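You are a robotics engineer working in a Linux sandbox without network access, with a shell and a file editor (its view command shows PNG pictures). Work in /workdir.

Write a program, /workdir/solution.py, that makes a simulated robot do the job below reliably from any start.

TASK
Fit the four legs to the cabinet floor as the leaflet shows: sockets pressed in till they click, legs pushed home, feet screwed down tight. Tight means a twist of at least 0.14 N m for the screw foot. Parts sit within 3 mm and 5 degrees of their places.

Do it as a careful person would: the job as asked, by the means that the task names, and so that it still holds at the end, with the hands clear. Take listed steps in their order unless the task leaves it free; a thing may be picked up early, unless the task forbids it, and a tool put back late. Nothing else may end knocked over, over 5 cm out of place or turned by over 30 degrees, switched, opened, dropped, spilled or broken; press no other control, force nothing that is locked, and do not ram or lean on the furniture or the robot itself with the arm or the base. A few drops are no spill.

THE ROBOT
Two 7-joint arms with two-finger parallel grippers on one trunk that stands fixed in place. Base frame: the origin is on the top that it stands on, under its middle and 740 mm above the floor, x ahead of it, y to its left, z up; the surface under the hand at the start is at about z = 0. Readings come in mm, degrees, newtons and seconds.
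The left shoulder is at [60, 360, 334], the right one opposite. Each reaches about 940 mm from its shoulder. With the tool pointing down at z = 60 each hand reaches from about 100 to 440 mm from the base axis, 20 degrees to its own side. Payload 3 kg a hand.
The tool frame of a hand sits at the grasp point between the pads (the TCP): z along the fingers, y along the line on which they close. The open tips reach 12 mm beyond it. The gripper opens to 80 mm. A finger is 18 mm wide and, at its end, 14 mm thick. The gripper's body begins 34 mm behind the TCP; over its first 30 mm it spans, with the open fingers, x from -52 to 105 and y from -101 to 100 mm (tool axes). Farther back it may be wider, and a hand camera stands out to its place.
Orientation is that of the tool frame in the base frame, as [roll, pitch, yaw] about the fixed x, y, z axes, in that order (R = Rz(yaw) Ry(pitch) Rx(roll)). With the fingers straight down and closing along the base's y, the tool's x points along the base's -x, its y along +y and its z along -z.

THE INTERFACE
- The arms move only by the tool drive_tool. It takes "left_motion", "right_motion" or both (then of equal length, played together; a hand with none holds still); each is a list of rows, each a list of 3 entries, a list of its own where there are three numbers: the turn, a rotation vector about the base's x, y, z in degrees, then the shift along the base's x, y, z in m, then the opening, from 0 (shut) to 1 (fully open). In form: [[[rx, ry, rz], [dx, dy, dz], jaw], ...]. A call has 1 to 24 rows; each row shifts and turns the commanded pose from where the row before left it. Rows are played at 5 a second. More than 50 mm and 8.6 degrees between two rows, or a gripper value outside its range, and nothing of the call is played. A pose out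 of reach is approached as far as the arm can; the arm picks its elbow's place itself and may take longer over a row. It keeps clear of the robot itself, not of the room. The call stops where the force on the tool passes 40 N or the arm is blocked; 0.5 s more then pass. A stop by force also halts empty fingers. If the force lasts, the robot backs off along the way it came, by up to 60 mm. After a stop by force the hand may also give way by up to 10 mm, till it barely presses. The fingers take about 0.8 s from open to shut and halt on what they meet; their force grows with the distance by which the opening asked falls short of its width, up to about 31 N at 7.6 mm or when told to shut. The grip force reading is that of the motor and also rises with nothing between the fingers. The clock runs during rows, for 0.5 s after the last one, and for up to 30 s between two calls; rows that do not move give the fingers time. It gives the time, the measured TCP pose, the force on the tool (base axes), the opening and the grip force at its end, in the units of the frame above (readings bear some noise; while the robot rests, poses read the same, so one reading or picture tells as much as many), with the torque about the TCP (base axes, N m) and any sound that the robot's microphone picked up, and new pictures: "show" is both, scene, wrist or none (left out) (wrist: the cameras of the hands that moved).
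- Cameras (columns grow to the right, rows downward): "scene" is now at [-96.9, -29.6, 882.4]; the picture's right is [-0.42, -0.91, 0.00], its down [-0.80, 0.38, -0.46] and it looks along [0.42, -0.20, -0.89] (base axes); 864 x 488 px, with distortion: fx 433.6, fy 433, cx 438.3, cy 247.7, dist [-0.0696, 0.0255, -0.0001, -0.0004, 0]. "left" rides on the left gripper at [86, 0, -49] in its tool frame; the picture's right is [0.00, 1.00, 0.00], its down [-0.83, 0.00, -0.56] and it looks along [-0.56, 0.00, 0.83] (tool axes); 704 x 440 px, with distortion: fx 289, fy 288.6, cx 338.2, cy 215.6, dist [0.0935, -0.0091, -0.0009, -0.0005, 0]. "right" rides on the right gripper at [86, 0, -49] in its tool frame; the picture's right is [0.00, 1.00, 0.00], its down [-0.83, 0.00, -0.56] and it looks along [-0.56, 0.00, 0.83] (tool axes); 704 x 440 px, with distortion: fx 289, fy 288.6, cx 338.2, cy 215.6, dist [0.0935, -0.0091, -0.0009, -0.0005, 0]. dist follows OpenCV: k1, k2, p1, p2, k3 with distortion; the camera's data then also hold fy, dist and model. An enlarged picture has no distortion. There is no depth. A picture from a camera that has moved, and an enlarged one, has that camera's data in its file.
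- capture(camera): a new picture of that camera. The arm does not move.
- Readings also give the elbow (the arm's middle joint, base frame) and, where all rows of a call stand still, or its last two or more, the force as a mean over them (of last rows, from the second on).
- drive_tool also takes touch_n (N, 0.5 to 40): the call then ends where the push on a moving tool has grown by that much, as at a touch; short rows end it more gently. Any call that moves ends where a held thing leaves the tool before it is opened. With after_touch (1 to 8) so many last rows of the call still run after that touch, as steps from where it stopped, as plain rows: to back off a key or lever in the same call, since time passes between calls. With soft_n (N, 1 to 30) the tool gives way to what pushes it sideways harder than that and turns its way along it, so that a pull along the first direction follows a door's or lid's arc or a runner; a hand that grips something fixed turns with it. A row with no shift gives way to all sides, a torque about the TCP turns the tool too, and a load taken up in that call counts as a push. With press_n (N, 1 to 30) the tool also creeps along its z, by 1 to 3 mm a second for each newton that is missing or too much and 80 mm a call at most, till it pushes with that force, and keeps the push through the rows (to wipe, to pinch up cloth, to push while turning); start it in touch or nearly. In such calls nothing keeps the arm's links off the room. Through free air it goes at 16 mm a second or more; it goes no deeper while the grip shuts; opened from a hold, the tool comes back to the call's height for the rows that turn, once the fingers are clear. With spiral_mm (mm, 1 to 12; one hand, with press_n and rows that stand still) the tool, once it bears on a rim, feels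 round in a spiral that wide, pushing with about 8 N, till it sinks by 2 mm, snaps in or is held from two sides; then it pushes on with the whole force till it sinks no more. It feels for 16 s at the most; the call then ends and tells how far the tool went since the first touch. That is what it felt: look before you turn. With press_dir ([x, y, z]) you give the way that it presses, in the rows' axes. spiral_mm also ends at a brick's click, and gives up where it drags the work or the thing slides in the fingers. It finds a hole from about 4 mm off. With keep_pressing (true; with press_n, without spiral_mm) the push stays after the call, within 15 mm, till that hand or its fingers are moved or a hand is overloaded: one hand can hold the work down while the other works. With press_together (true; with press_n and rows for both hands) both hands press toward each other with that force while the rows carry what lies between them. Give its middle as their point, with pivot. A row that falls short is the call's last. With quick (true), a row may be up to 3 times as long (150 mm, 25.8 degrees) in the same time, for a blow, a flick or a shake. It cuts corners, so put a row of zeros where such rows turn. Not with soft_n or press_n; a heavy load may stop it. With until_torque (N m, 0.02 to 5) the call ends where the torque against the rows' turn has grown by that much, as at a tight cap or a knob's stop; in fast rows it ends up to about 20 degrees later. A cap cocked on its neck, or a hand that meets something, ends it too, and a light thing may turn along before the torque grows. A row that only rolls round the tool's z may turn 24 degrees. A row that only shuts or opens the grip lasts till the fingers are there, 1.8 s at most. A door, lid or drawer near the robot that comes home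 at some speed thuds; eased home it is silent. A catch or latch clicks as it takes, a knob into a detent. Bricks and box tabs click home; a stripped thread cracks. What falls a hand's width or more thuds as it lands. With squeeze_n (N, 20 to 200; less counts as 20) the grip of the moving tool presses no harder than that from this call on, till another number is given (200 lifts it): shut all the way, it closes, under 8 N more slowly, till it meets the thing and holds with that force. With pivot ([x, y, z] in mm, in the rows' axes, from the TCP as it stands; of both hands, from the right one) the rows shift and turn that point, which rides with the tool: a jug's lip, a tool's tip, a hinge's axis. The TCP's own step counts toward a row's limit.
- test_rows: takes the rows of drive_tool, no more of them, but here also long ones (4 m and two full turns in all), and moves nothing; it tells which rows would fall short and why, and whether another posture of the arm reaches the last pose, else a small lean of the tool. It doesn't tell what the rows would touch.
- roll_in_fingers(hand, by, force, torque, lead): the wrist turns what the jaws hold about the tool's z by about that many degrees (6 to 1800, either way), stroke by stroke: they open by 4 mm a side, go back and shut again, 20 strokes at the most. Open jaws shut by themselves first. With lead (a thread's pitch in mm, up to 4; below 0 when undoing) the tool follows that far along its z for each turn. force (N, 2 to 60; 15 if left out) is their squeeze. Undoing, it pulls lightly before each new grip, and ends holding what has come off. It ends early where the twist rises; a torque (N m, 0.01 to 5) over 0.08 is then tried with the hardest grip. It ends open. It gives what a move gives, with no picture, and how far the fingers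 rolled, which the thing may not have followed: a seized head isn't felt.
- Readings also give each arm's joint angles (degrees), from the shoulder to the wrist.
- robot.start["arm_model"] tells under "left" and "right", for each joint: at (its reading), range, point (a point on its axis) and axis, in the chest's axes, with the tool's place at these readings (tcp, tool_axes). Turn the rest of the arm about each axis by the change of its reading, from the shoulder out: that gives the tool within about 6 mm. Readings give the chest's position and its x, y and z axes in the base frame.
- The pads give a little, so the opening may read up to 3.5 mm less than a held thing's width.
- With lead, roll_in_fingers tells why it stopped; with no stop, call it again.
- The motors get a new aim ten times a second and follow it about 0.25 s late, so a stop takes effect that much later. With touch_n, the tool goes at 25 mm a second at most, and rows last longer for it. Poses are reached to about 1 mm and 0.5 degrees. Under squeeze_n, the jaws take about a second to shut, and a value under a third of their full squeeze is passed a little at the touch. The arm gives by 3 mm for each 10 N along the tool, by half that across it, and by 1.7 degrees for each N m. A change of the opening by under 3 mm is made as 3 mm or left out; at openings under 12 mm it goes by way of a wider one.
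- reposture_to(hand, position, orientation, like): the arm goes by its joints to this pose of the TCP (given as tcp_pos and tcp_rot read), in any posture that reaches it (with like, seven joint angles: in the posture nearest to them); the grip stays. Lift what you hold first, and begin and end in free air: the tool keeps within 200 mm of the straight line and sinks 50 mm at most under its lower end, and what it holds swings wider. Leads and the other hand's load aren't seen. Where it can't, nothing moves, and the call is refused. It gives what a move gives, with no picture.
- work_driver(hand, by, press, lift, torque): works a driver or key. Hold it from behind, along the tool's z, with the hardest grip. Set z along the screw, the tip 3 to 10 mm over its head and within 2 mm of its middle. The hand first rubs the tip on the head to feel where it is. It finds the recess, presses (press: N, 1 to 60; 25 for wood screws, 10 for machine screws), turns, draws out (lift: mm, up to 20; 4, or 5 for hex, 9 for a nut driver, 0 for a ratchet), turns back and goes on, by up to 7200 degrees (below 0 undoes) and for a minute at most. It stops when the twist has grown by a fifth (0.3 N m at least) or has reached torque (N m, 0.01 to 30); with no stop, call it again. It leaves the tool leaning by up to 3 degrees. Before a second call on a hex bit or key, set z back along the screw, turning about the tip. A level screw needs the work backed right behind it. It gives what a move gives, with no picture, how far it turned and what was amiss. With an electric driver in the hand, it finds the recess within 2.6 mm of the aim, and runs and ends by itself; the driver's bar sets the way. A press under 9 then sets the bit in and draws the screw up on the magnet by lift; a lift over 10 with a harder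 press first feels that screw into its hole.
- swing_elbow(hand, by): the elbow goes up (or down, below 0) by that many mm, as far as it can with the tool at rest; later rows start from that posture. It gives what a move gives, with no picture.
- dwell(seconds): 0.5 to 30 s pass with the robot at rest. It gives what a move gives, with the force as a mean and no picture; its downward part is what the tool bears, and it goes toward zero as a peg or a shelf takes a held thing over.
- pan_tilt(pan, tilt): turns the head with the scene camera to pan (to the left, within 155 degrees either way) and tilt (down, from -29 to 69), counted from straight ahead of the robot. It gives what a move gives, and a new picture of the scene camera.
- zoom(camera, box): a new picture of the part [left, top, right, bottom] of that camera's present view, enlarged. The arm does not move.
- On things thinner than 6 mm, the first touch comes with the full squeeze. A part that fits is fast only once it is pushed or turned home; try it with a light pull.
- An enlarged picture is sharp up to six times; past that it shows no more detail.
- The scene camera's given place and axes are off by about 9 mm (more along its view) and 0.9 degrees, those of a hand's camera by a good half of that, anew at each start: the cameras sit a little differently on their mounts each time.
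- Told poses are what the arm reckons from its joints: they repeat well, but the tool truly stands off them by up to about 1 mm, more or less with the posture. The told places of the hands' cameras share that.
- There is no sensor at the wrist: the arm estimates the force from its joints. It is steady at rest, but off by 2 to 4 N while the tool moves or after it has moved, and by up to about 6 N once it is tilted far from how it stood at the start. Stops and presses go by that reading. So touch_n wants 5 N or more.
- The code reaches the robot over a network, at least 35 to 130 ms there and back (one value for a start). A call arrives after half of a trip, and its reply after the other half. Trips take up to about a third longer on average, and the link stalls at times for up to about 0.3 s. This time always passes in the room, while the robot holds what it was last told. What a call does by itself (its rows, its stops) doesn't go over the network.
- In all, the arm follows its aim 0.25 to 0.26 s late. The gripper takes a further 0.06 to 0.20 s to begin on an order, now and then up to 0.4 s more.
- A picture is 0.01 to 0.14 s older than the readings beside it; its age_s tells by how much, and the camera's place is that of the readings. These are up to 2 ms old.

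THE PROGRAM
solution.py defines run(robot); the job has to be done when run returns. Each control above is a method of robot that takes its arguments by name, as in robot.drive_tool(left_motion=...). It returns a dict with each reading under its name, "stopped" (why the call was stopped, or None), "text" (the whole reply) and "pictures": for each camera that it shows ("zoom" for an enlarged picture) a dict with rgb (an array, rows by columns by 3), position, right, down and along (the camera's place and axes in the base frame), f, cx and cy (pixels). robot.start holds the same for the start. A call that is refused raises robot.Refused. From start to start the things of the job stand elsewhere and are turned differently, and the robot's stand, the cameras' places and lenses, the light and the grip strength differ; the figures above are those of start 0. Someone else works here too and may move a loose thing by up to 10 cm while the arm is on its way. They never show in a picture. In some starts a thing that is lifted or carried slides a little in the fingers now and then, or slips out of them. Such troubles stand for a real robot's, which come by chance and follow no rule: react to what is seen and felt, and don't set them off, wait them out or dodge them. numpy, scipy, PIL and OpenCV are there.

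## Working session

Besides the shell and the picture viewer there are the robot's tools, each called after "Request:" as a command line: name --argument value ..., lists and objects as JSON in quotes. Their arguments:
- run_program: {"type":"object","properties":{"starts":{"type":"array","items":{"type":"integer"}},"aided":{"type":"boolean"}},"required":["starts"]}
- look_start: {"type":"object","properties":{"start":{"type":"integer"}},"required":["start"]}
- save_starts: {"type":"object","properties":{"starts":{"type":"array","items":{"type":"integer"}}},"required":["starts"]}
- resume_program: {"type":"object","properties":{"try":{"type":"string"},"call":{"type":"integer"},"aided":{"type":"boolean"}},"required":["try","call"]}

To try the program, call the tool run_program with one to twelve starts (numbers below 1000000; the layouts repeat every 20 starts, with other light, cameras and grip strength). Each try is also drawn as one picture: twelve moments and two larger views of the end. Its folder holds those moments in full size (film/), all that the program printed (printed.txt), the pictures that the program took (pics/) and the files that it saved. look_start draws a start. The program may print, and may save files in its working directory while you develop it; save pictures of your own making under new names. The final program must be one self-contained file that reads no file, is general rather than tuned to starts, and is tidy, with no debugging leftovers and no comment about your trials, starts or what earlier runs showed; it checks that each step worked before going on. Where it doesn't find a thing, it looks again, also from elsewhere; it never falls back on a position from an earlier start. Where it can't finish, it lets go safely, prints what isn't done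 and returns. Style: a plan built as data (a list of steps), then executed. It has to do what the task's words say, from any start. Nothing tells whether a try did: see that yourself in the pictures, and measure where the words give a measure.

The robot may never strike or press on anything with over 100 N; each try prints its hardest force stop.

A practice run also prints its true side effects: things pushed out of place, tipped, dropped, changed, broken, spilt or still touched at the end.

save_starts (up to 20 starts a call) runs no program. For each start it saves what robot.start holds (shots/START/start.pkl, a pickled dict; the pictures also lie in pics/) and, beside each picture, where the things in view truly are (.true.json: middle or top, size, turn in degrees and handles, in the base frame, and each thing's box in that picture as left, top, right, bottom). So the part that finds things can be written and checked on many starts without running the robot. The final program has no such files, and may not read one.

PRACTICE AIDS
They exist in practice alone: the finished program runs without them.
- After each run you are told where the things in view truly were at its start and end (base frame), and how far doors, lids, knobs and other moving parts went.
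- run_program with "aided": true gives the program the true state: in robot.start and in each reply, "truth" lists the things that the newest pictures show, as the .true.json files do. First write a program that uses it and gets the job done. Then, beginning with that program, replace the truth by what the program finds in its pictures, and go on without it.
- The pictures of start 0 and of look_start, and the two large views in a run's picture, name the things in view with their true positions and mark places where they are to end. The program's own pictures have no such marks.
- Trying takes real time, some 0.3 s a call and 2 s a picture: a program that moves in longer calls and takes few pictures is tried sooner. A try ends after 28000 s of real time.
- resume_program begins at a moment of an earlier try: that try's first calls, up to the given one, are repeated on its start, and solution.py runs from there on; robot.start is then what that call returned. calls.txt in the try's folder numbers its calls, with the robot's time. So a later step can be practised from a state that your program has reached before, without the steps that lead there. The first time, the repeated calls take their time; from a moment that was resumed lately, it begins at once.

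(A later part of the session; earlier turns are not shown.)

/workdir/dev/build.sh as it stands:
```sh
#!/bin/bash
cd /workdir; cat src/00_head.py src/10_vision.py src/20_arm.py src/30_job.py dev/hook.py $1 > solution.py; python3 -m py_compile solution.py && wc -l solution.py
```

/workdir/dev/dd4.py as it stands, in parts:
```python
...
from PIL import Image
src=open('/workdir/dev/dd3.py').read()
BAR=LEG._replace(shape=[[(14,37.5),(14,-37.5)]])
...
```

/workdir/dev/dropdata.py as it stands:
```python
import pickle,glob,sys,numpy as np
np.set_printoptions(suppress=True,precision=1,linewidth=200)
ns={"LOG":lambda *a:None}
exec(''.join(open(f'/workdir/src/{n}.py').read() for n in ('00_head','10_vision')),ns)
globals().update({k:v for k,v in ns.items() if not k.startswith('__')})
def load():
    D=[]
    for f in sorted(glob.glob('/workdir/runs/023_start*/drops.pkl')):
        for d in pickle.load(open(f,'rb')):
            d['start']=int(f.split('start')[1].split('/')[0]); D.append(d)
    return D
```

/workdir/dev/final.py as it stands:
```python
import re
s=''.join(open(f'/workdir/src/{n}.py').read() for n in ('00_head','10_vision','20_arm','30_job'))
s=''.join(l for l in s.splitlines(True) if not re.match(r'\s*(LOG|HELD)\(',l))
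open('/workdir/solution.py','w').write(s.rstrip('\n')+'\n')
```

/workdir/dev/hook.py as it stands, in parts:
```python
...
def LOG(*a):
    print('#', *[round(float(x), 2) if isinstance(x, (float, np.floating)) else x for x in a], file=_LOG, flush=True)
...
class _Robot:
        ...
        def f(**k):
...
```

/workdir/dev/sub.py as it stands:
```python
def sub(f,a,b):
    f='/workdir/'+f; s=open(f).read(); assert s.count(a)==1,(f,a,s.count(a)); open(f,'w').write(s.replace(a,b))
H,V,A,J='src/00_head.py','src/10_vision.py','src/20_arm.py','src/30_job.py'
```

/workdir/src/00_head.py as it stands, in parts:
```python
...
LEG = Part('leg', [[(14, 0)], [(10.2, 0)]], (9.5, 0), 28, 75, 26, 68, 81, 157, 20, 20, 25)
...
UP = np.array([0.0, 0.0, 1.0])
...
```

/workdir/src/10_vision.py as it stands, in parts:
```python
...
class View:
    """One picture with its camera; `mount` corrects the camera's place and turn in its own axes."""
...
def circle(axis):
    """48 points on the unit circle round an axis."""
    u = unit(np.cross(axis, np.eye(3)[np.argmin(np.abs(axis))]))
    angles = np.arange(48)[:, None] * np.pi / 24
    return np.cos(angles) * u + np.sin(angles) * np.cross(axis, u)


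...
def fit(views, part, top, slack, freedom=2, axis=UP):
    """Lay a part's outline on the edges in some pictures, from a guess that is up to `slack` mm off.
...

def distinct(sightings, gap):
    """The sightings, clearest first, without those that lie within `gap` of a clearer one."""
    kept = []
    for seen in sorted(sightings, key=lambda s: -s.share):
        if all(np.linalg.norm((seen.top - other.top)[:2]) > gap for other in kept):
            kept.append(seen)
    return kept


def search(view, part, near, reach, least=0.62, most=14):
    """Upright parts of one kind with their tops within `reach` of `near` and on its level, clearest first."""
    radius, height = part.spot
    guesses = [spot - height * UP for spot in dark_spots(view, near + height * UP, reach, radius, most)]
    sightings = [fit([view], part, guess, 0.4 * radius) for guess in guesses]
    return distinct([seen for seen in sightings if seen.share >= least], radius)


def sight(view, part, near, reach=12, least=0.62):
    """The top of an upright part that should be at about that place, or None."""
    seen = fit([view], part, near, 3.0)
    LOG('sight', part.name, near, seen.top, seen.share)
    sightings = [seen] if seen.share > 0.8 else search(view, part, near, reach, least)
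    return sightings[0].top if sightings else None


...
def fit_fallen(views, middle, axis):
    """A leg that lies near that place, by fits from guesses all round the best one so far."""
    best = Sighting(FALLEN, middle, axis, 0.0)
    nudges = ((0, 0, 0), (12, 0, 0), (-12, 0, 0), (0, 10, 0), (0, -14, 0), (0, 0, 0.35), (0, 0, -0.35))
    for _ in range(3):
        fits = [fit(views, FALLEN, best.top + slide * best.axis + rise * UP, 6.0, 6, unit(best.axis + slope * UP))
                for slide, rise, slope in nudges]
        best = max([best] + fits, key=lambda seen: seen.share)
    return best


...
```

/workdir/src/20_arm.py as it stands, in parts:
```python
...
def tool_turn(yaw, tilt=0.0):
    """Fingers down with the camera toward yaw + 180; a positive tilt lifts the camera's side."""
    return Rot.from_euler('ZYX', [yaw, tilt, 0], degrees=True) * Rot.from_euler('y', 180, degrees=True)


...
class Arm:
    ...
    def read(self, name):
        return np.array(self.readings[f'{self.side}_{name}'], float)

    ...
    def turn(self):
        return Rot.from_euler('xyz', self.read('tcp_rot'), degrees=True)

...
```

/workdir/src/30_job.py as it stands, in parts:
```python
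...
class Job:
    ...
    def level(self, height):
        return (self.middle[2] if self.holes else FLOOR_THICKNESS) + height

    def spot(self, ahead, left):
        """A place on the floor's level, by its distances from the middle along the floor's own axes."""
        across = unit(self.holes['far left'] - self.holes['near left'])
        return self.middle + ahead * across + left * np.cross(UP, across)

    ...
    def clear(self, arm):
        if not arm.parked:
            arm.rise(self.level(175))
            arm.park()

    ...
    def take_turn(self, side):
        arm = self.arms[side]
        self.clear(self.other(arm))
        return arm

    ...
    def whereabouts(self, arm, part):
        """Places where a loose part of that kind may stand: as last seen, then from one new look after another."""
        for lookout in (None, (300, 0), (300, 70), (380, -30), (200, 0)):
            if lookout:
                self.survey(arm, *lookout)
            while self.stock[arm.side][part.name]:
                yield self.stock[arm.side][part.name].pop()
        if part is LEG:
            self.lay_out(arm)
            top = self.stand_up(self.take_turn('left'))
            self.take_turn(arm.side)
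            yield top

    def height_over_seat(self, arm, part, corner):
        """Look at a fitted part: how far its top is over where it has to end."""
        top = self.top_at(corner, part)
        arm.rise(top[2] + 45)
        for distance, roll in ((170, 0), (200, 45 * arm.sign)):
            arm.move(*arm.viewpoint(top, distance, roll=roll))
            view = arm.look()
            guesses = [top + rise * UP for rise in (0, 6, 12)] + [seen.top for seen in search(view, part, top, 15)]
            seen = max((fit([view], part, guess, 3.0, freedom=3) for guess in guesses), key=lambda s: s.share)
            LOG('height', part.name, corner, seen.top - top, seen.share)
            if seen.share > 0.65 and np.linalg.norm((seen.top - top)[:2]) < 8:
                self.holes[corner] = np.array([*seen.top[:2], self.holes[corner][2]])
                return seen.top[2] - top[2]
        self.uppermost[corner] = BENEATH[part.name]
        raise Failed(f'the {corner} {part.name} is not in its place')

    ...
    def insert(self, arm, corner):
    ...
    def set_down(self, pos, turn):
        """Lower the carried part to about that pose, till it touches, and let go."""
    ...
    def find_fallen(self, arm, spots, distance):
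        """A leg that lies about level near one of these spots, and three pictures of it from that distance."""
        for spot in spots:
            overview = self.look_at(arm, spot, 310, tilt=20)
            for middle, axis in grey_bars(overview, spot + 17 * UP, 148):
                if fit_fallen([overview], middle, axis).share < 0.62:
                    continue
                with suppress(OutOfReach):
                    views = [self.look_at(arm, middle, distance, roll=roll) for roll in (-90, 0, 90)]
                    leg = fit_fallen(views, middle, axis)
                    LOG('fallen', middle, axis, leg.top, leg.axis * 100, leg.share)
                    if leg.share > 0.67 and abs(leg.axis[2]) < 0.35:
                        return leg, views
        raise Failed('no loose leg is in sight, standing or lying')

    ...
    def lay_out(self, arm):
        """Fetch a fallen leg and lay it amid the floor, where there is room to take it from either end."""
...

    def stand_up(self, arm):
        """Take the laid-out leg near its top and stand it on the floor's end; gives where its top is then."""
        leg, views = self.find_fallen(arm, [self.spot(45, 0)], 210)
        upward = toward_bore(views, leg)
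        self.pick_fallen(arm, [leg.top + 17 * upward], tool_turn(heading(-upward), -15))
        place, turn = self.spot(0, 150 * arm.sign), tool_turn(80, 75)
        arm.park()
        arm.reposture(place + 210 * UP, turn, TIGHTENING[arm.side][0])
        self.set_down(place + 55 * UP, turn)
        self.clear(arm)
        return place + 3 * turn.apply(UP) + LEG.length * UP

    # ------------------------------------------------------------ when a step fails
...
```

Request:
run_program --starts '[46,47,48,49,50,51]' --aided true

```text
start 46: the program ran to its end; ended at 466 s after 318 calls; force stops 0; side effects: none; picture: runs/026_start46/film.png
truly, at the start (base frame, mm): cabinet leg middle [476.0, 124.0, 62.0], turned -90.0 degrees; cabinet leg middle [476.0, 29.0, 62.0], turned -90.0 degrees; cabinet leg middle [476.0, -481.0, 62.0], turned -90.0 degrees; cabinet leg middle [476.0, -576.0, 62.0], turned -90.0 degrees; leg socket middle [266.0, 124.0, 44.0], turned -90.0 degrees; screw foot middle [371.0, 124.0, 35.0], turned -90.0 degrees; leg socket middle [266.0, 29.0, 44.0], turned -90.0 degrees; screw foot middle [371.0, 29.0, 35.0], turned -90.0 degrees; leg socket middle [266.0, -481.0, 44.0], turned -90.0 degrees; screw foot middle [371.0, -481.0, 35.0], turned -90.0 degrees; leg socket middle [266.0, -576.0, 44.0], turned -90.0 degrees; screw foot middle [371.0, -576.0, 35.0], turned -90.0 degrees; carton leaflet middle [676.0, -55.0, 133.0], turned 90.0 degrees; legs leaflet middle [649.0, -568.0, 133.0], turned -87.0 degrees; cabinet floor middle [371.0, -226.0, 22.0], turned -90.0 degrees; legs kit board middle [371.0, -226.0, 18.0], turned -90.0 degrees
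truly, at the end (base frame, mm): cabinet leg middle [303.0, -95.0, 75.0], turned -126.0 degrees; cabinet leg middle [302.0, -355.0, 75.0], turned -123.0 degrees; cabinet leg middle [442.0, -356.0, 74.0], turned 54.0 degrees; cabinet leg middle [443.0, -96.0, 75.0], turned -28.0 degrees; leg socket middle [303.0, -95.0, 39.0], turned -103.0 degrees; screw foot middle [371.0, 124.0, 35.0], turned -90.0 degrees; leg socket middle [302.0, -355.0, 39.0], turned -104.0 degrees; screw foot middle [371.0, 29.0, 35.0], turned -90.0 degrees; leg socket middle [443.0, -96.0, 39.0], turned 35.0 degrees; screw foot middle [371.0, -481.0, 35.0], turned -90.0 degrees; leg socket middle [442.0, -356.0, 38.0], turned -43.0 degrees; screw foot middle [371.0, -576.0, 35.0], turned -90.0 degrees
truly, parts that move: parts carton back top flap turns from 90 (shut) to 0 (open) degrees: 0 at the start, 0 to 0 on the way, 0 at the end
Trying to push home the near left leg: the leg slipped out of the fingers.
Trying to push home the far left leg: the leg slipped out of the fingers.

start 47: the program ran to its end; ended at 569 s after 366 calls; force stops 0; side effects: none; picture: runs/026_start47/film.png
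truly, at the start (base frame, mm): cabinet leg middle [426.0, 124.0, 62.0], turned -90.0 degrees; cabinet leg middle [426.0, 29.0, 62.0], turned -90.0 degrees; cabinet leg middle [426.0, -481.0, 62.0], turned -90.0 degrees; cabinet leg middle [426.0, -576.0, 62.0], turned -90.0 degrees; leg socket middle [216.0, 124.0, 44.0], turned -90.0 degrees; screw foot middle [321.0, 124.0, 35.0], turned -90.0 degrees; leg socket middle [216.0, 29.0, 44.0], turned -90.0 degrees; screw foot middle [321.0, 29.0, 35.0], turned -90.0 degrees; screw foot middle [321.0, -481.0, 35.0], turned -90.0 degrees; screw foot middle [321.0, -576.0, 35.0], turned -90.0 degrees; carton leaflet middle [626.0, -55.0, 133.0], turned 90.0 degrees; legs leaflet middle [594.0, -523.0, 133.0], turned -90.0 degrees; parts carton back top flap middle [836.0, 30.0, 12.0], turned to 0.0 degrees (shut 90.0, open 0.0); cabinet floor middle [321.0, -226.0, 22.0], turned -90.0 degrees; legs kit board middle [321.0, -226.0, 18.0], turned -90.0 degrees
truly, at the end (base frame, mm): cabinet leg middle [252.0, -96.0, 75.0], turned -124.0 degrees; cabinet leg middle [251.0, -356.0, 75.0], turned 174.0 degrees; cabinet leg middle [392.0, -96.0, 75.0], turned -35.0 degrees; cabinet leg middle [323.0, -83.0, 69.0], turned 100.0 degrees; leg socket middle [252.0, -96.0, 39.0], turned -101.0 degrees; screw foot middle [321.0, 124.0, 35.0], turned -90.0 degrees; leg socket middle [251.0, -356.0, 39.0], turned -160.0 degrees; screw foot middle [321.0, 29.0, 35.0], turned -90.0 degrees; leg socket middle [392.0, -96.0, 39.0], turned 49.0 degrees; screw foot middle [321.0, -481.0, 35.0], turned -90.0 degrees; leg socket middle [391.0, -356.0, 39.0], turned -35.0 degrees; screw foot middle [321.0, -576.0, 35.0], turned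 -90.0 degrees; legs leaflet middle [594.0, -523.0, 133.0], turned -90.0 degrees
truly, parts that move: parts carton back top flap turns from 90 (shut) to 0 (open) degrees: 0 at the start, 0 to 0 on the way, 0 at the end
Trying to push home the near right leg: the leg slipped out of the fingers.
Trying to push home the far right leg: the leg slipped out of the fingers.
Trying to push home the far right leg: no loose leg is in sight.
Trying to push home the far right leg: no loose leg is in sight, standing or lying.
Not done push home the far right leg

start 48: the program ran to its end; ended at 362 s after 259 calls; force stops 0; side effects: none; picture: runs/026_start48/film.png
truly, at the start (base frame, mm): cabinet leg middle [426.0, 124.0, 62.0], turned -90.0 degrees; cabinet leg middle [426.0, 29.0, 62.0], turned -90.0 degrees; cabinet leg middle [426.0, -481.0, 62.0], turned -90.0 degrees; cabinet leg middle [426.0, -576.0, 62.0], turned -90.0 degrees; leg socket middle [216.0, 124.0, 44.0], turned -90.0 degrees; screw foot middle [321.0, 124.0, 35.0], turned -90.0 degrees; leg socket middle [216.0, 29.0, 44.0], turned -90.0 degrees; screw foot middle [321.0, 29.0, 35.0], turned -90.0 degrees; screw foot middle [321.0, -481.0, 35.0], turned -90.0 degrees; screw foot middle [321.0, -576.0, 35.0], turned -90.0 degrees; carton leaflet middle [626.0, -55.0, 133.0], turned 90.0 degrees; legs leaflet middle [598.0, -571.0, 133.0], turned -91.0 degrees; parts carton back top flap middle [836.0, 30.0, 12.0], turned to 0.0 degrees (shut 90.0, open 0.0); parts carton right top flap middle [840.0, 65.0, 5.0], turned to -0.0 degrees (shut 90.0, open 0.0); parts carton front top flap middle [836.0, -140.0, 2.0], turned to 0.0 degrees (shut 90.0, open 0.0); parts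 carton left top flap middle [840.0, -175.0, 9.0], turned to 0.0 degrees (shut 90.0, open 0.0)
truly, at the end (base frame, mm): cabinet leg middle [250.0, -96.0, 75.0], turned -124.0 degrees; cabinet leg middle [250.0, -356.0, 75.0], turned 178.0 degrees; cabinet leg middle [390.0, -96.0, 75.0], turned -33.0 degrees; cabinet leg middle [391.0, -356.0, 74.0], turned -57.0 degrees; leg socket middle [250.0, -96.0, 39.0], turned -110.0 degrees; screw foot middle [321.0, 124.0, 35.0], turned -90.0 degrees; leg socket middle [250.0, -356.0, 39.0], turned -160.0 degrees; screw foot middle [321.0, 29.0, 35.0], turned -90.0 degrees; leg socket middle [390.0, -96.0, 39.0], turned 47.0 degrees; screw foot middle [321.0, -481.0, 35.0], turned -90.0 degrees; leg socket middle [390.0, -356.0, 39.0], turned -35.0 degrees; screw foot middle [321.0, -576.0, 35.0], turned -90.0 degrees; legs leaflet middle [598.0, -571.0, 133.0], turned -91.0 degrees
truly, parts that move: parts carton back top flap turns from 90 (shut) to 0 (open) degrees: 0 at the start, 0 to 0 on the way, 0 at the end; parts carton right top flap turns from 90 (shut) to 0 (open) degrees: -0 at the start, -0 to -0 on the way, -0 at the end; parts carton front top flap turns from 90 (shut) to 0 (open) degrees: 0 at the start, 0 to 0 on the way, 0 at the end; parts carton left top flap turns from 90 (shut) to 0 (open) degrees: 0 at the start, 0 to 0 on the way, 0 at the end
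Trying to push home the near right leg: the leg slipped out of the fingers.
Trying to push home the far right leg: the leg slipped out of the fingers.

start 49: the program ran to its end; ended at 697 s after 440 calls; force stops 0; side effects: none; picture: runs/026_start49/film.png
truly, at the start (base frame, mm): cabinet leg middle [426.0, 124.0, 62.0], turned -90.0 degrees; cabinet leg middle [426.0, 29.0, 62.0], turned -90.0 degrees; cabinet leg middle [426.0, -481.0, 62.0], turned -90.0 degrees; cabinet leg middle [426.0, -576.0, 62.0], turned -90.0 degrees; leg socket middle [216.0, 124.0, 44.0], turned -90.0 degrees; screw foot middle [321.0, 124.0, 35.0], turned -90.0 degrees; leg socket middle [216.0, 29.0, 44.0], turned -90.0 degrees; screw foot middle [321.0, 29.0, 35.0], turned -90.0 degrees; leg socket middle [216.0, -481.0, 44.0], turned -90.0 degrees; screw foot middle [321.0, -481.0, 35.0], turned -90.0 degrees; leg socket middle [216.0, -576.0, 44.0], turned -90.0 degrees; screw foot middle [321.0, -576.0, 35.0], turned -90.0 degrees; carton leaflet middle [626.0, -55.0, 133.0], turned 90.0 degrees; cabinet floor middle [321.0, -226.0, 22.0], turned -90.0 degrees; legs kit board middle [321.0, -226.0, 18.0], turned -90.0 degrees; legs leaflet middle [596.0, -549.0, 133.0], turned -88.0 degrees
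truly, at the end (base frame, mm): cabinet leg middle [253.0, -96.0, 75.0], turned -129.0 degrees; cabinet leg middle [252.0, -356.0, 75.0], turned 177.0 degrees; cabinet leg middle [473.0, -464.0, 44.0], turned -62.0 degrees; cabinet leg middle [393.0, -96.0, 75.0], turned -19.0 degrees; leg socket middle [253.0, -96.0, 39.0], turned -101.0 degrees; screw foot middle [321.0, 124.0, 35.0], turned -90.0 degrees; leg socket middle [252.0, -356.0, 39.0], turned -160.0 degrees; screw foot middle [321.0, 29.0, 35.0], turned -90.0 degrees; leg socket middle [393.0, -96.0, 39.0], turned 48.0 degrees; screw foot middle [321.0, -481.0, 35.0], turned -90.0 degrees; leg socket middle [392.0, -356.0, 39.0], turned -35.0 degrees; screw foot middle [321.0, -576.0, 35.0], turned -90.0 degrees; legs leaflet middle [597.0, -549.0, 133.0], turned -88.0 degrees
truly, parts that move: parts carton back top flap turns from 90 (shut) to 0 (open) degrees: 0 at the start, 0 to 0 on the way, 0 at the end
Trying to push home the near left leg: the leg slipped out of the fingers.
Trying to push home the far left leg: the leg slipped out of the fingers.
Trying to push home the far right leg: no loose leg is in sight, standing or lying.
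Trying to push home the far right leg: no loose leg is in sight, standing or lying.
Trying to push home the far right leg: no loose leg is in sight, standing or lying.
Not done push home the far right leg

start 50: the program ran to its end; ended at 706 s after 459 calls; force stops 0; side effects: none; picture: runs/026_start50/film.png
truly, at the start (base frame, mm): cabinet leg middle [426.0, 124.0, 62.0], turned -90.0 degrees; cabinet leg middle [426.0, 29.0, 62.0], turned -90.0 degrees; cabinet leg middle [426.0, -481.0, 62.0], turned -90.0 degrees; cabinet leg middle [426.0, -576.0, 62.0], turned -90.0 degrees; leg socket middle [216.0, 124.0, 44.0], turned -90.0 degrees; screw foot middle [321.0, 124.0, 35.0], turned -90.0 degrees; leg socket middle [216.0, 29.0, 44.0], turned -90.0 degrees; screw foot middle [321.0, 29.0, 35.0], turned -90.0 degrees; screw foot middle [321.0, -481.0, 35.0], turned -90.0 degrees; leg socket middle [216.0, -576.0, 44.0], turned -90.0 degrees; screw foot middle [321.0, -576.0, 35.0], turned -90.0 degrees; carton leaflet middle [626.0, -55.0, 133.0], turned 90.0 degrees; legs leaflet middle [613.0, -529.0, 133.0], turned -90.0 degrees; cabinet floor middle [321.0, -226.0, 22.0], turned -90.0 degrees; legs kit board middle [321.0, -226.0, 18.0], turned -90.0 degrees; parts carton front top flap middle [836.0, -140.0, 2.0], turned to 0.0 degrees (shut 90.0, open 0.0)
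truly, at the end (base frame, mm): cabinet leg middle [253.0, -355.0, 75.0], turned 25.0 degrees; cabinet leg middle [254.0, -96.0, 75.0], turned -111.0 degrees; cabinet leg middle [393.0, -95.0, 75.0], turned -34.0 degrees; cabinet leg middle [-55.0, -1118.0, 14.0], turned -135.0 degrees; leg socket middle [253.0, -96.0, 39.0], turned -103.0 degrees; screw foot middle [321.0, 124.0, 35.0], turned -90.0 degrees; leg socket middle [253.0, -355.0, 39.0], turned -160.0 degrees; screw foot middle [321.0, 29.0, 35.0], turned -90.0 degrees; leg socket middle [393.0, -95.0, 39.0], turned 47.0 degrees; screw foot middle [321.0, -481.0, 35.0], turned -90.0 degrees; leg socket middle [393.0, -355.0, 39.0], turned -36.0 degrees; screw foot middle [321.0, -576.0, 35.0], turned -90.0 degrees
truly, parts that move: parts carton front top flap turns from 90 (shut) to 0 (open) degrees: 0 at the start, 0 to 0 on the way, 0 at the end; parts carton back top flap turns from 90 (shut) to 0 (open) degrees: 0 at the start, 0 to 0 on the way, 0 at the end; parts carton right top flap turns from 90 (shut) to 0 (open) degrees: -0 at the start, -0 to -0 on the way, -0 at the end
Trying to push home the near left leg: the left arm was stopped: stopped in row 4 (left hand): the held thing left the tool; the commanded pose is now the measured one.
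Trying to push home the near left leg: the leg slipped out of the fingers.
Trying to push home the far right leg: the leg slipped out of the fingers.
Trying to push home the far right leg: no loose leg is in sight, standing or lying.
Trying to push home the far right leg: no loose leg is in sight, standing or lying.
Not done push home the far right leg

start 51: the program ran to its end; ended at 559 s after 377 calls; force stops 0; side effects: none; picture: runs/026_start51/film.png
truly, at the start (base frame, mm): cabinet leg middle [426.0, 124.0, 62.0], turned -90.0 degrees; cabinet leg middle [426.0, 29.0, 62.0], turned -90.0 degrees; cabinet leg middle [426.0, -481.0, 62.0], turned -90.0 degrees; cabinet leg middle [426.0, -576.0, 62.0], turned -90.0 degrees; leg socket middle [216.0, 124.0, 44.0], turned -90.0 degrees; screw foot middle [321.0, 124.0, 35.0], turned -90.0 degrees; leg socket middle [216.0, 29.0, 44.0], turned -90.0 degrees; screw foot middle [321.0, 29.0, 35.0], turned -90.0 degrees; screw foot middle [321.0, -481.0, 35.0], turned -90.0 degrees; leg socket middle [216.0, -576.0, 44.0], turned -90.0 degrees; screw foot middle [321.0, -576.0, 35.0], turned -90.0 degrees; carton leaflet middle [626.0, -55.0, 133.0], turned 90.0 degrees; legs leaflet middle [594.0, -502.0, 133.0], turned -88.0 degrees; cabinet floor middle [321.0, -226.0, 22.0], turned -90.0 degrees; legs kit board middle [321.0, -226.0, 18.0], turned -90.0 degrees; parts carton back top flap middle [836.0, 30.0, 12.0], turned to 0.0 degrees (shut 90.0, open 0.0)
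truly, at the end (base frame, mm): cabinet leg middle [250.0, -97.0, 75.0], turned -125.0 degrees; cabinet leg middle [251.0, -357.0, 75.0], turned 5.0 degrees; cabinet leg middle [389.0, -96.0, 75.0], turned -33.0 degrees; cabinet leg middle [391.0, -356.0, 74.0], turned -125.0 degrees; leg socket middle [249.0, -97.0, 39.0], turned -101.0 degrees; screw foot middle [321.0, 124.0, 35.0], turned -90.0 degrees; leg socket middle [250.0, -357.0, 39.0], turned -160.0 degrees; screw foot middle [321.0, 29.0, 35.0], turned -90.0 degrees; leg socket middle [389.0, -96.0, 39.0], turned 47.0 degrees; screw foot middle [321.0, -481.0, 35.0], turned -90.0 degrees; leg socket middle [390.0, -356.0, 38.0], turned -36.0 degrees; screw foot middle [321.0, -576.0, 35.0], turned -90.0 degrees; legs leaflet middle [594.0, -502.0, 133.0], turned -88.0 degrees
truly, parts that move: parts carton back top flap turns from 90 (shut) to 0 (open) degrees: 0 at the start, 0 to 0 on the way, 0 at the end
Trying to push home the near right leg: the leg slipped out of the fingers.
Trying to push home the far right leg: the leg slipped out of the fingers.
```

```bash
cd /workdir && python3 dev/final.py; for s in 46 47 48 49 50 51; do echo "== $s"; grep -E "^# (DROPPED|STOOD|fallen|beside|end|FAILED|raised leg|sight leg)|REFUSED" runs/026_start$s/log.txt | cut -c1-150 | awk '/fallen/ && $NF<0.55 {n++; next} {if(n){print "  ("n" false)"; n=0}; print}'; done; grep -A22 "^# beside" runs/026_start47/log.txt | tail -24 | cut -c1-220
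```

```text
== 46
# sight leg [475.3 124.4 100.1] [475.5 124.2 100.1] 0.97
# raised leg [-1.7  1.   2.9]
# STOOD left
# FAILED the leg slipped out of the fingers
# sight leg [484.  157.3 100.1] [484.  157.3 100.1] 0.3
# raised leg [-9.2  5.4 14.6]
# sight leg [474.8  29.  100.1] [475.4  28.9 100.1] 0.97
# raised leg [-1.4  1.1  2.5]
# sight leg [ 476.  -480.3  100.1] [ 476.1 -480.2  100.1] 0.93
# raised leg [-0.7  0.2  1.1]
# DROPPED right
# FAILED the leg slipped out of the fingers
# sight leg [ 475.5 -575.   100.1] [ 476.5 -575.   100.1] 0.97
# raised leg [-0.3  0.2  0.6]
# fallen [ 497.2 -459.    49.1] [0.8 0.6 0. ] [ 495.6 -459.7   50.5] [72.5 68.9  1.9] 0.87
# beside [ 0.5 -0.2  0.6]
# fallen [ 424.5 -214.8   49.1] [1. 0. 0.] [ 424.5 -216.6   45.6] [100.    1.2   0.5] 0.88
# end [1. 0. 0.] 0.76
# end [-1. -0. -0.] 0.94
# beside [-0.7 -0.5  0.6]
# sight leg [370.1 -77.9 106.3] [369.5 -77.2 106.3] 0.88
# raised leg [-0.6 -0.6  1.3]
== 47
# sight leg [426.3 123.8  99.2] [426.1 123.8  99.2] 0.96
# raised leg [-1.3  0.8  2.2]
# sight leg [426.4  28.6  99.2] [426.4  28.8  99.2] 1.0
# raised leg [-1.1  1.   2.1]
# STOOD left
# FAILED the leg slipped out of the fingers
# sight leg [431.1  70.3  99.2] [432.5  67.5  99.2] 0.71
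# raised leg [-8.   6.3 13.8]
# sight leg [ 426.1 -480.9   99.2] [ 426.  -480.9   99.2] 0.98
# raised leg [-0.6  0.2  0.9]
# sight leg [ 426.  -576.2   99.2] [ 426.2 -575.9   99.2] 0.95
# raised leg [-0.6  0.4  1. ]
# DROPPED right
# FAILED the leg slipped out of the fingers
# fallen [ 448.1 -559.8   48.2] [0.8 0.6 0. ] [ 446.3 -556.    48.9] [72.9 68.4  2.6] 0.84
# beside [ 1.1 -1.   1. ]
# fallen [ 376.3 -216.3   48.2] [1. 0. 0.] [ 375.4 -218.7   45.1] [100.   -1.2   0.2] 0.86
# end [ 1. -0.  0.] 0.75
# end [-1.  0. -0.] 0.92
# beside [-0.3 -0.1  0.7]
# sight leg [322.4 -78.7 105.4] [321.5 -79.3 105.4] 0.34
# FAILED no loose leg is in sight
  (6 false)
# fallen [ 318.3 -231.9   48.2] [0. 1. 0.] [ 320.9 -234.    43.1] [  1.3 100.    0.7] 0.57
  (1 false)
# FAILED no loose leg is in sight, standing or lying
== 48
# sight leg [425.  124.2  99.2] [425.4 124.   99.2] 0.99
# raised leg [-1.3  0.8  2.2]
# sight leg [425.   29.2  99.2] [425.6  29.2  99.2] 0.98
# raised leg [-0.9  0.8  1.8]
# DROPPED left
# FAILED the leg slipped out of the fingers
# sight leg [425.5  29.4  99.2] [425.5  29.4  99.2] 0.98
# raised leg [-0.7  0.6  1.4]
# sight leg [ 427.1 -479.5   99.2] [ 427.  -480.4   99.2] 0.98
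# raised leg [-1.6  0.7  2.6]
# sight leg [ 427.3 -575.2   99.2] [ 427.3 -575.3   99.2] 0.95
# raised leg [-1.4  1.   2.5]
# DROPPED right
# FAILED the leg slipped out of the fingers
# sight leg [ 428.3 -575.8   99.2] [ 427.9 -575.9   99.2] 0.93
# raised leg [-1.4  0.9  2.5]
== 49
# sight leg [425.8 124.8  99.4] [425.8 125.   99.4] 0.98
# raised leg [-0.8  0.5  1.3]
# STOOD left
# FAILED the leg slipped out of the fingers
# sight leg [434.3 158.7  99.4] [434.4 157.9  99.4] 0.31
# raised leg [-7.7  5.6 13.5]
# sight leg [425.9  29.6  99.4] [426.1  29.6  99.4] 0.98
# raised leg [-1.2  1.1  2.4]
# sight leg [ 425.4 -480.2   99.4] [ 425.6 -480.4   99.4] 0.98
# raised leg [-0.6  0.2  0.9]
# DROPPED right
# FAILED the leg slipped out of the fingers
# sight leg [ 425.9 -574.9   99.4] [ 426.2 -574.7   99.4] 0.98
# raised leg [-0.6  0.3  1. ]
  (7 false)
# FAILED no loose leg is in sight, standing or lying
# fallen [ 317.2 -223.3   48.4] [0. 1. 0.] [ 318.9 -232.8   24.9] [  0.1 100.   -2.2] 0.56
  (6 false)
# fallen [ 318.1 -211.3   48.4] [0. 1. 0.] [ 321.2 -232.8   41.6] [  0.6 100.    0.9] 0.56
  (1 false)
# FAILED no loose leg is in sight, standing or lying
# fallen [ 317.2 -223.3   48.4] [0. 1. 0.] [ 318.8 -232.8   25. ] [  0.2 100.   -2.8] 0.57
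  (6 false)
# FAILED no loose leg is in sight, standing or lying
== 50
# sight leg [426.2 123.8  99.6] [426.2 123.5  99.6] 0.98
# raised leg [-1.4  0.9  2.6]
# FAILED the left arm was stopped: stopped in row 4 (left hand): the held thing left the tool; the commanded pose is now the measured one
# sight leg [426.9  28.4  99.6] [426.5  28.5  99.6] 0.94
# raised leg [-1.   0.9  2.2]
# STOOD left
# FAILED the leg slipped out of the fingers
# sight leg [429.1  68.6  99.6] [430.8  66.2  99.6] 0.72
# raised leg [-7.2  6.1 14. ]
# fallen [452.4 147.8  48.6] [0.8 0.6 0. ] [448.2 143.2  49.4] [79.9 60.1  0.2] 0.85
# beside [-0.3  0.3  0.2]
# fallen [ 377.1 -216.3   48.6] [1. 0. 0.] [ 375.6 -219.5   44.6] [100.    0.4   0.4] 0.91
# end [1. 0. 0.] 0.71
# end [-1. -0. -0.] 0.92
# beside [ 0.2 -0.1  0.7]
# sight leg [321.8 -79.1 105.8] [323.6 -80.5 105.8] 0.91
# raised leg [-1.   1.6  2.8]
# sight leg [ 426.5 -481.6   99.6] [ 426.5 -481.5   99.6] 0.97
# raised leg [-1.5  0.4  2.2]
# sight leg [ 426.9 -576.8   99.6] [ 426.6 -576.3   99.6] 0.97
# raised leg [-0.8  0.4  1.3]
# DROPPED right
# FAILED the leg slipped out of the fingers
  (3 false)
# fallen [ 318.5 -223.8   48.6] [0. 1. 0.] [ 318.9 -224.1   31.9] [  0.1 100.   -1.3] 0.67
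  (4 false)
# fallen [ 319.2 -211.8   48.6] [0. 1. 0.] [ 322.7 -233.6   42.2] [  0.6 100.    1.2] 0.6
  (1 false)
# FAILED no loose leg is in sight, standing or lying
  (4 false)
# fallen [ 318.5 -223.8   48.6] [0. 1. 0.] [ 318.9 -224.3   31.3] [  0.2 100.   -2.2] 0.65
  (4 false)
# FAILED no loose leg is in sight, standing or lying
== 51
# sight leg [425.  123.5  99.6] [425.5 123.7  99.6] 0.97
# raised leg [-1.1  0.6  1.9]
# sight leg [424.8  28.5  99.6] [425.6  28.6  99.6] 0.97
# raised leg [-0.8  0.7  1.6]
# DROPPED left
# FAILED the leg slipped out of the fingers
# fallen [434.2  68.   48.6] [0.2 1.  0. ] [428.9  60.1  50.4] [ 6.9 99.8  0.6] 0.83
# beside [-0.   0.2  1.1]
# fallen [ 372.6 -225.5   48.6] [1. 0. 0.] [ 372.5 -228.4   45.3] [100.    1.9  -0.7] 0.83
# end [ 1.  0. -0.] 0.97
# end [-1. -0.  0.] 0.6
# beside [0.6 0.3 0.2]
# sight leg [317.4 -78.9 105.8] [317.8 -80.7 105.8] 0.34
# raised leg [-0.7  1.2  2.1]
# sight leg [ 425.6 -480.6   99.6] [ 426.1 -480.7   99.6] 0.95
# raised leg [-1.4  0.5  2.2]
# sight leg [ 425.8 -576.    99.6] [ 426.1 -575.9   99.6] 0.97
# raised leg [-0.7  0.4  1.1]
# DROPPED right
# FAILED the leg slipped out of the fingers
# fallen [ 408.  -618.3   48.6] [0.3 0.9 0. ] [ 410.2 -611.7   50.2] [47.4 88.1 -0.8] 0.8
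# beside [-0.4 -0.2  0.4]
# fallen [ 372.3 -221.9   48.6] [1. 0. 0.] [ 372.3 -223.7   45.2] [100.    1.   -0.8] 0.86
# end [ 1.  0. -0.] 0.97
# end [-1. -0.  0.] 0.64
# beside [0.2 0.  0.3]
# sight leg [317.5 -79.2 105.8] [316.9 -79.5 105.8] 0.85
# raised leg [-1.1 -1.1  2.3]
--
# beside [-0.3 -0.1  0.7]
286 drive L 1  t 412.6 [392.8, -218.9, 48.3] [-179.9, 15.0, -0.6] F [-3.3, -1.7, -0.1] Tz -0.1 w 27.0 q [  45   48   15   90    1   51 -126]
287 drive L 6  t 414.5 [393.3, -218.7, 206.5] [-179.9, 15.0, -0.5] F [-1.8, -0.5, 0.2] Tz -0.21 w 27.0 q [  43   34   17   89    3   66 -124]
288 repos L 0  t 418.2 [350.2, 379.8, 359.8] [-180.0, -0.2, 179.8] F [-2.1, 0.7, 1.3] Tz 0.09 w 27.0 q [ -5 -50   1 157   1  73  -5]
289 repos L 0  t 422.1 [322.6, -76.1, 241.3] [179.0, -75.0, -99.2] F [-5.0, -1.1, 1.1] Tz 0.86 w 27.0 q [ 37   0   8 148 113  59  31]
290 drive L 2  t 423.1 [322.6, -76.0, 241.3] [-179.0, -75.1, -101.1] F [-5.9, -0.5, 0.8] Tz 0.99 w 27.0 q [ 37   0   8 148 113  59  30]
291 drive L 6  t 425.0 [323.6, -75.5, 116.0] [179.7, -75.0, -99.4] F [-6.2, -1.4, -0.7] Tz 0.89 w 27.0 q [ 40  21   3 143 118  66  14]
292 drive L 14 {'touch_n': 6} t 427.9 [323.9, -76.6, 87.2] [179.7, -75.0, -99.5] F [-3.4, -1.1, 0.3] Tz 0.88 w 27.0 q [ 40  26   3 141 119  67  11] stopped in row 12 (left hand): the force on the tool changed by as much 
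293 drive L 1  t 429.0 [324.3, -75.6, 87.2] [179.8, -75.0, -99.5] F [-3.3, -0.5, 0.1] Tz 0.83 w 44.0 q [ 40  26   3 141 119  67  11]
294 drive L 4  t 430.4 [332.8, -22.6, 100.9] [179.7, -75.0, -99.5] F [-4.9, -0.4, -0.3] Tz 0.77 w 44.0 q [ 36  22   0 147 112  70  11]
295 drive L 5  t 432.1 [332.2, -22.9, 205.9] [179.7, -74.9, -99.5] F [-7.1, -1.2, 0.8] Tz 0.99 w 44.0 q [ 36   2   1 153 108  65  25]
296 repos L 0  t 435.4 [349.8, 380.4, 360.0] [179.8, -0.1, -180.0] F [-2.4, -0.3, 0.4] Tz -0.06 w 44.0 q [ -4 -50   0 157   0  73  -4]
297 repos R 0  t 438.3 [319.3, -81.9, 205.7] [-179.8, -0.1, -133.2] F [0.8, -1.9, 1.0] Tz -0.06 w 43.8 q [ 27 -18  22 158  10  39  -7]
298 drive R 2  t 439.3 [319.5, -81.6, 189.1] [179.6, 0.2, -132.8] F [0.8, -0.8, -0.1] Tz -0.01 w 43.8 q [ 27 -15  22 159  10  36  -8]
299 capture right leg [323.0, -83.0, 69.0] y100.0 t0; leg [252.0, -96.0, 75.0] y-124.0 t0; socket [252.0, -96.0, 39.0] y-101.0 t0;
# sight leg [322.4 -78.7 105.4] [321.5 -79.3 105.4] 0.34
# FAILED no loose leg is in sight
300 drive R 1  t 440.8 [319.6, -81.6, 189.1] [179.6, 0.2, -132.9] F [0.8, -0.7, -0.1] Tz -0.02 w 59.8 q [ 27 -15  22 159  10  36  -8]
301 drive R 2  t 441.8 [319.6, -81.3, 206.1] [179.6, 0.2, -132.8] F [0.9, 1.0, -1.9] Tz -0.1 w 59.8 q [ 27 -18  21 158  11  39  -8]
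302 repos R 0  t 444.6 [279.7, -640.0, 379.8] [-179.9, 0.0, 134.9] F [2.2, 0.4, 2.2] Tz 0.06 w 59.8 q [ 22 -69 -51 141 -47  96  38]
303 repos R 0  t 447.0 [308.2, -519.0, 255.7] [179.9, -20.1, 147.2] F [-0.9, 0.0, -0.1] Tz 0.18 w 59.8 q [-32 -27  -1 155   0  72   0]
304 capture right foot [321.0, -481.0, 35.0] y-90.0 t0; foot [321.0, -576.0, 35.0] y-90.0 t0;
# stock foot [ 320.7 -575.7] 0.96 foot [ 320.9 -480.9] 1.00 socket [ 322.8 -481. ] 0.96
```

```bash
cd /workdir && cat > dev/picof.py <<'EOF'
import glob,re,json,numpy as np
from PIL import Image
def picof(d,call):
    L=open(d+'/log.txt').read().split('\n')
    P=[f for f in sorted(glob.glob(d+'/pics/*.png'),key=lambda f:int(f.split('/')[-1].split('_')[0])) if '/000_' not in f and 'scene' not in f]
    C=[int(x.split()[0]) for x in L if re.match(r'\d+ capture (left|right)',x)]
    return P[C.index(call)]
EOF
python3 - <<'EOF'
import sys; sys.path.insert(0,'dev')
from picof import *
d='runs/026_start47'
fs=[picof(d,c) for c in (299,)]
print(fs); print(open(fs[0].replace('.png','.json')).read())
Image.open(fs[0]).resize((1408,880),Image.BICUBIC).save('/tmp/a.png')
EOF
grep "^# mount" runs/026_start47/log.txt | cut -c1-100
```

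```text
['runs/026_start47/pics/341_right.png']
{"position": [261.5, -145.4, 237.7], "right": [-0.7323, 0.681, 0.0067], "down": [0.5647, 0.6016, 0.565], "along": [0.3807, 0.4176, -0.825], "f": 289.0, "cx": 338.2, "cy": 215.6, "fy": 288.6, "dist": [0.0935, -0.0091, -0.0009, -0.0005, 0], "model": "radial", "age_s": 0.025}
# mount left [-0.5 -2.4  6.4 -0.1  0.1 -0.9] 0.18 11 {'near left': array([251.2, -95.9,  31.2]), 'fa
# mount right [ 0.8 -1.3  3.8  0.3  0.6  0.1] 0.12 10 {'near left': array([251. , -96.1,  31.2]), 'f
```

View /tmp/a.png

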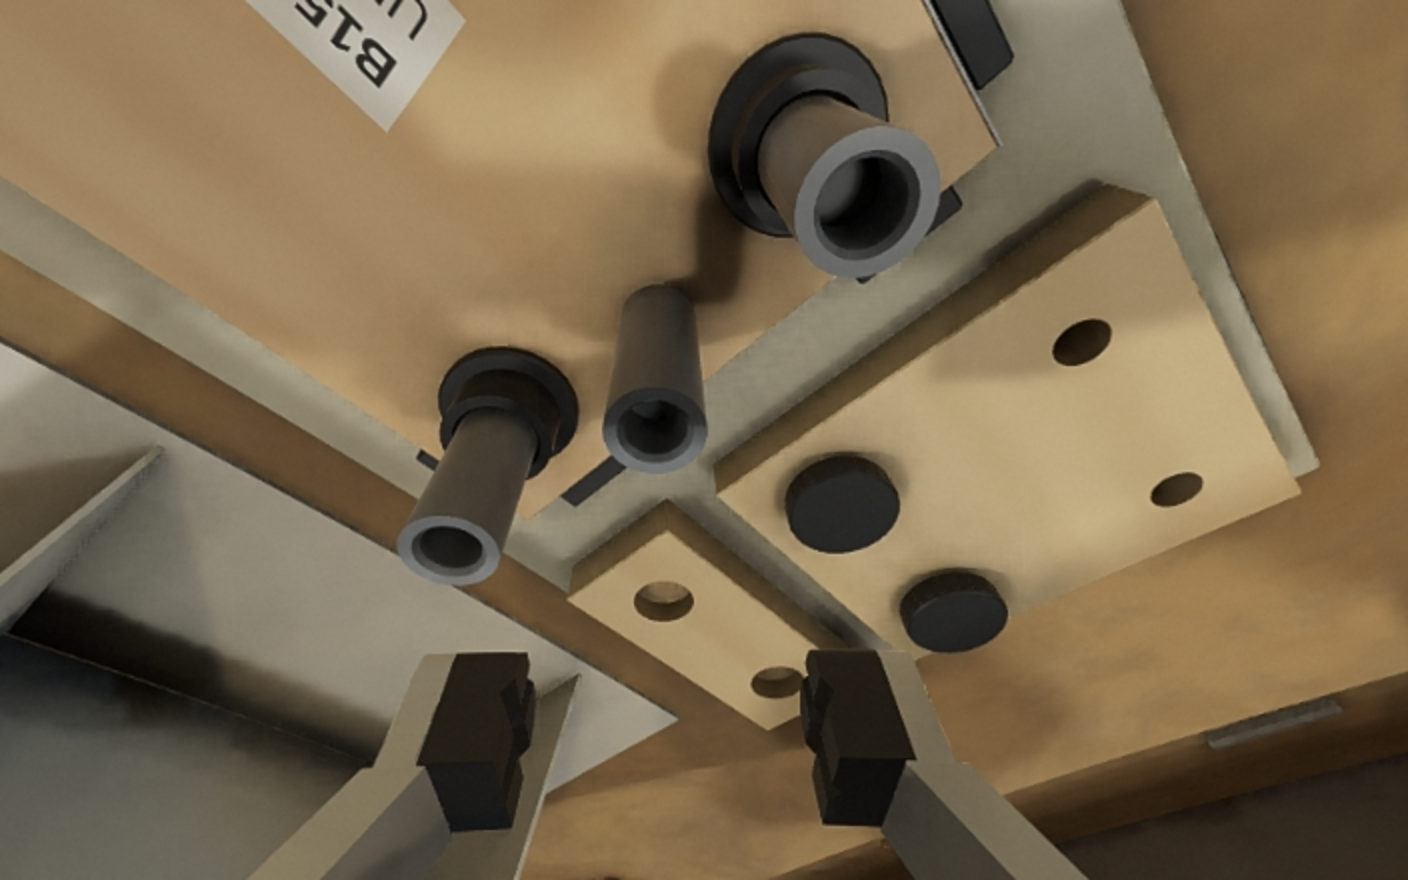

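```bash
cd /workdir && cat > /tmp/ed.py <<'EOF'
import sys; sys.path.insert(0,'/workdir/dev')
from sub import *
sub(V,'''    LOG('sight', part.name, near, seen.top, seen.share)
    sightings = [seen] if seen.share > 0.8 else search(view, part, near, reach, least)
    return sightings[0].top if sightings else None
''','''    if seen.share < 0.8:
        around = [fit([view], part, near + 5 * offset, 3.0) for offset in circle(UP)[::6]]
        seen = clearest([seen] + around + search(view, part, near, reach, least))
    LOG('sight', part.name, near, seen.top, seen.share)
    return seen.top if seen.share >= least else None
''')
sub(V,'''def distinct(''','''def clearest(sightings):
    return max(sightings, key=lambda seen: seen.share)


def distinct(''')
sub(V,"max([best] + fits, key=lambda seen: seen.share)","clearest([best] + fits)")
sub(J,"max((fit([view], part, guess, 3.0, freedom=3) for guess in guesses), key=lambda s: s.share)","clearest(fit([view], part, guess, 3.0, freedom=3) for guess in guesses)")
sub(J,'''            self.lay_out(arm)
            top = self.stand_up(self.take_turn('left'))
            self.take_turn(arm.side)
            yield top
''','''            stand = self.spot(0, 150)                  # where a leg that has fallen over is stood up again
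            yield stand + LEG.length * UP
            self.lay_out(arm)
            self.stand_up(self.take_turn('left'), stand)
            yield stand + LEG.length * UP
''')
sub(J,'''    def stand_up(self, arm):
        """Take the laid-out leg near its top and stand it on the floor's end; gives where its top is then."""''','''    def stand_up(self, arm, place):
        """Take the laid-out leg near its top, and stand it on the floor with the hand almost level."""''')
sub(J,"        place, turn = self.spot(0, 150 * arm.sign), tool_turn(80, 75)\n","        turn = tool_turn(80, 75)\n")
sub(J,'''        self.set_down(place + 55 * UP, turn)
        self.clear(arm)
        return place + 3 * turn.apply(UP) + LEG.length * UP
''','''        self.set_down(place + 54 * UP - 5 * turn.apply(UP), turn)
        self.clear(arm)
''')
sub(J,"leg.share > 0.67","leg.share > 0.69")
EOF
python3 /tmp/ed.py; python3 - <<'EOF'
import sys; sys.path.insert(0,'dev')
from dropdata import *
import json
from PIL import Image
f='runs/026_start47/pics/341_right.png'
p=json.load(open(f.replace('.png','.json'))); p['rgb']=np.array(Image.open(f).convert('RGB')); p['position']=np.array(p['position'])
v=View(p,np.array([0.8,-1.3,3.8,.3,.6,.1]))
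for n in ([322.4,-78.7,105.4],[321,-76,105.4],[316,-80,105.4]):
    t=sight(v,LEG,np.array(n),20); print(t, t is not None and fit([v],LEG,t,3).share)
EOF
dev/build.sh
```

```text
[323.4 -82.7 105.4] 0.8958333333333334
[323.4 -82.7 105.4] 0.8958333333333334
None False
987 solution.py
```

```bash
cd /workdir && python3 - <<'EOF'
import sys; sys.path.insert(0,'/workdir/dev')
from sub import *
sub(V,"[fit([view], part, near + 5 * offset, 3.0) for offset in circle(UP)[::6]]","[fit([view], part, near + gap * way, 3.0) for gap in (4, 8) for way in circle(UP)[::4]]")
EOF
dev/build.sh
```

```text
987 solution.py
```

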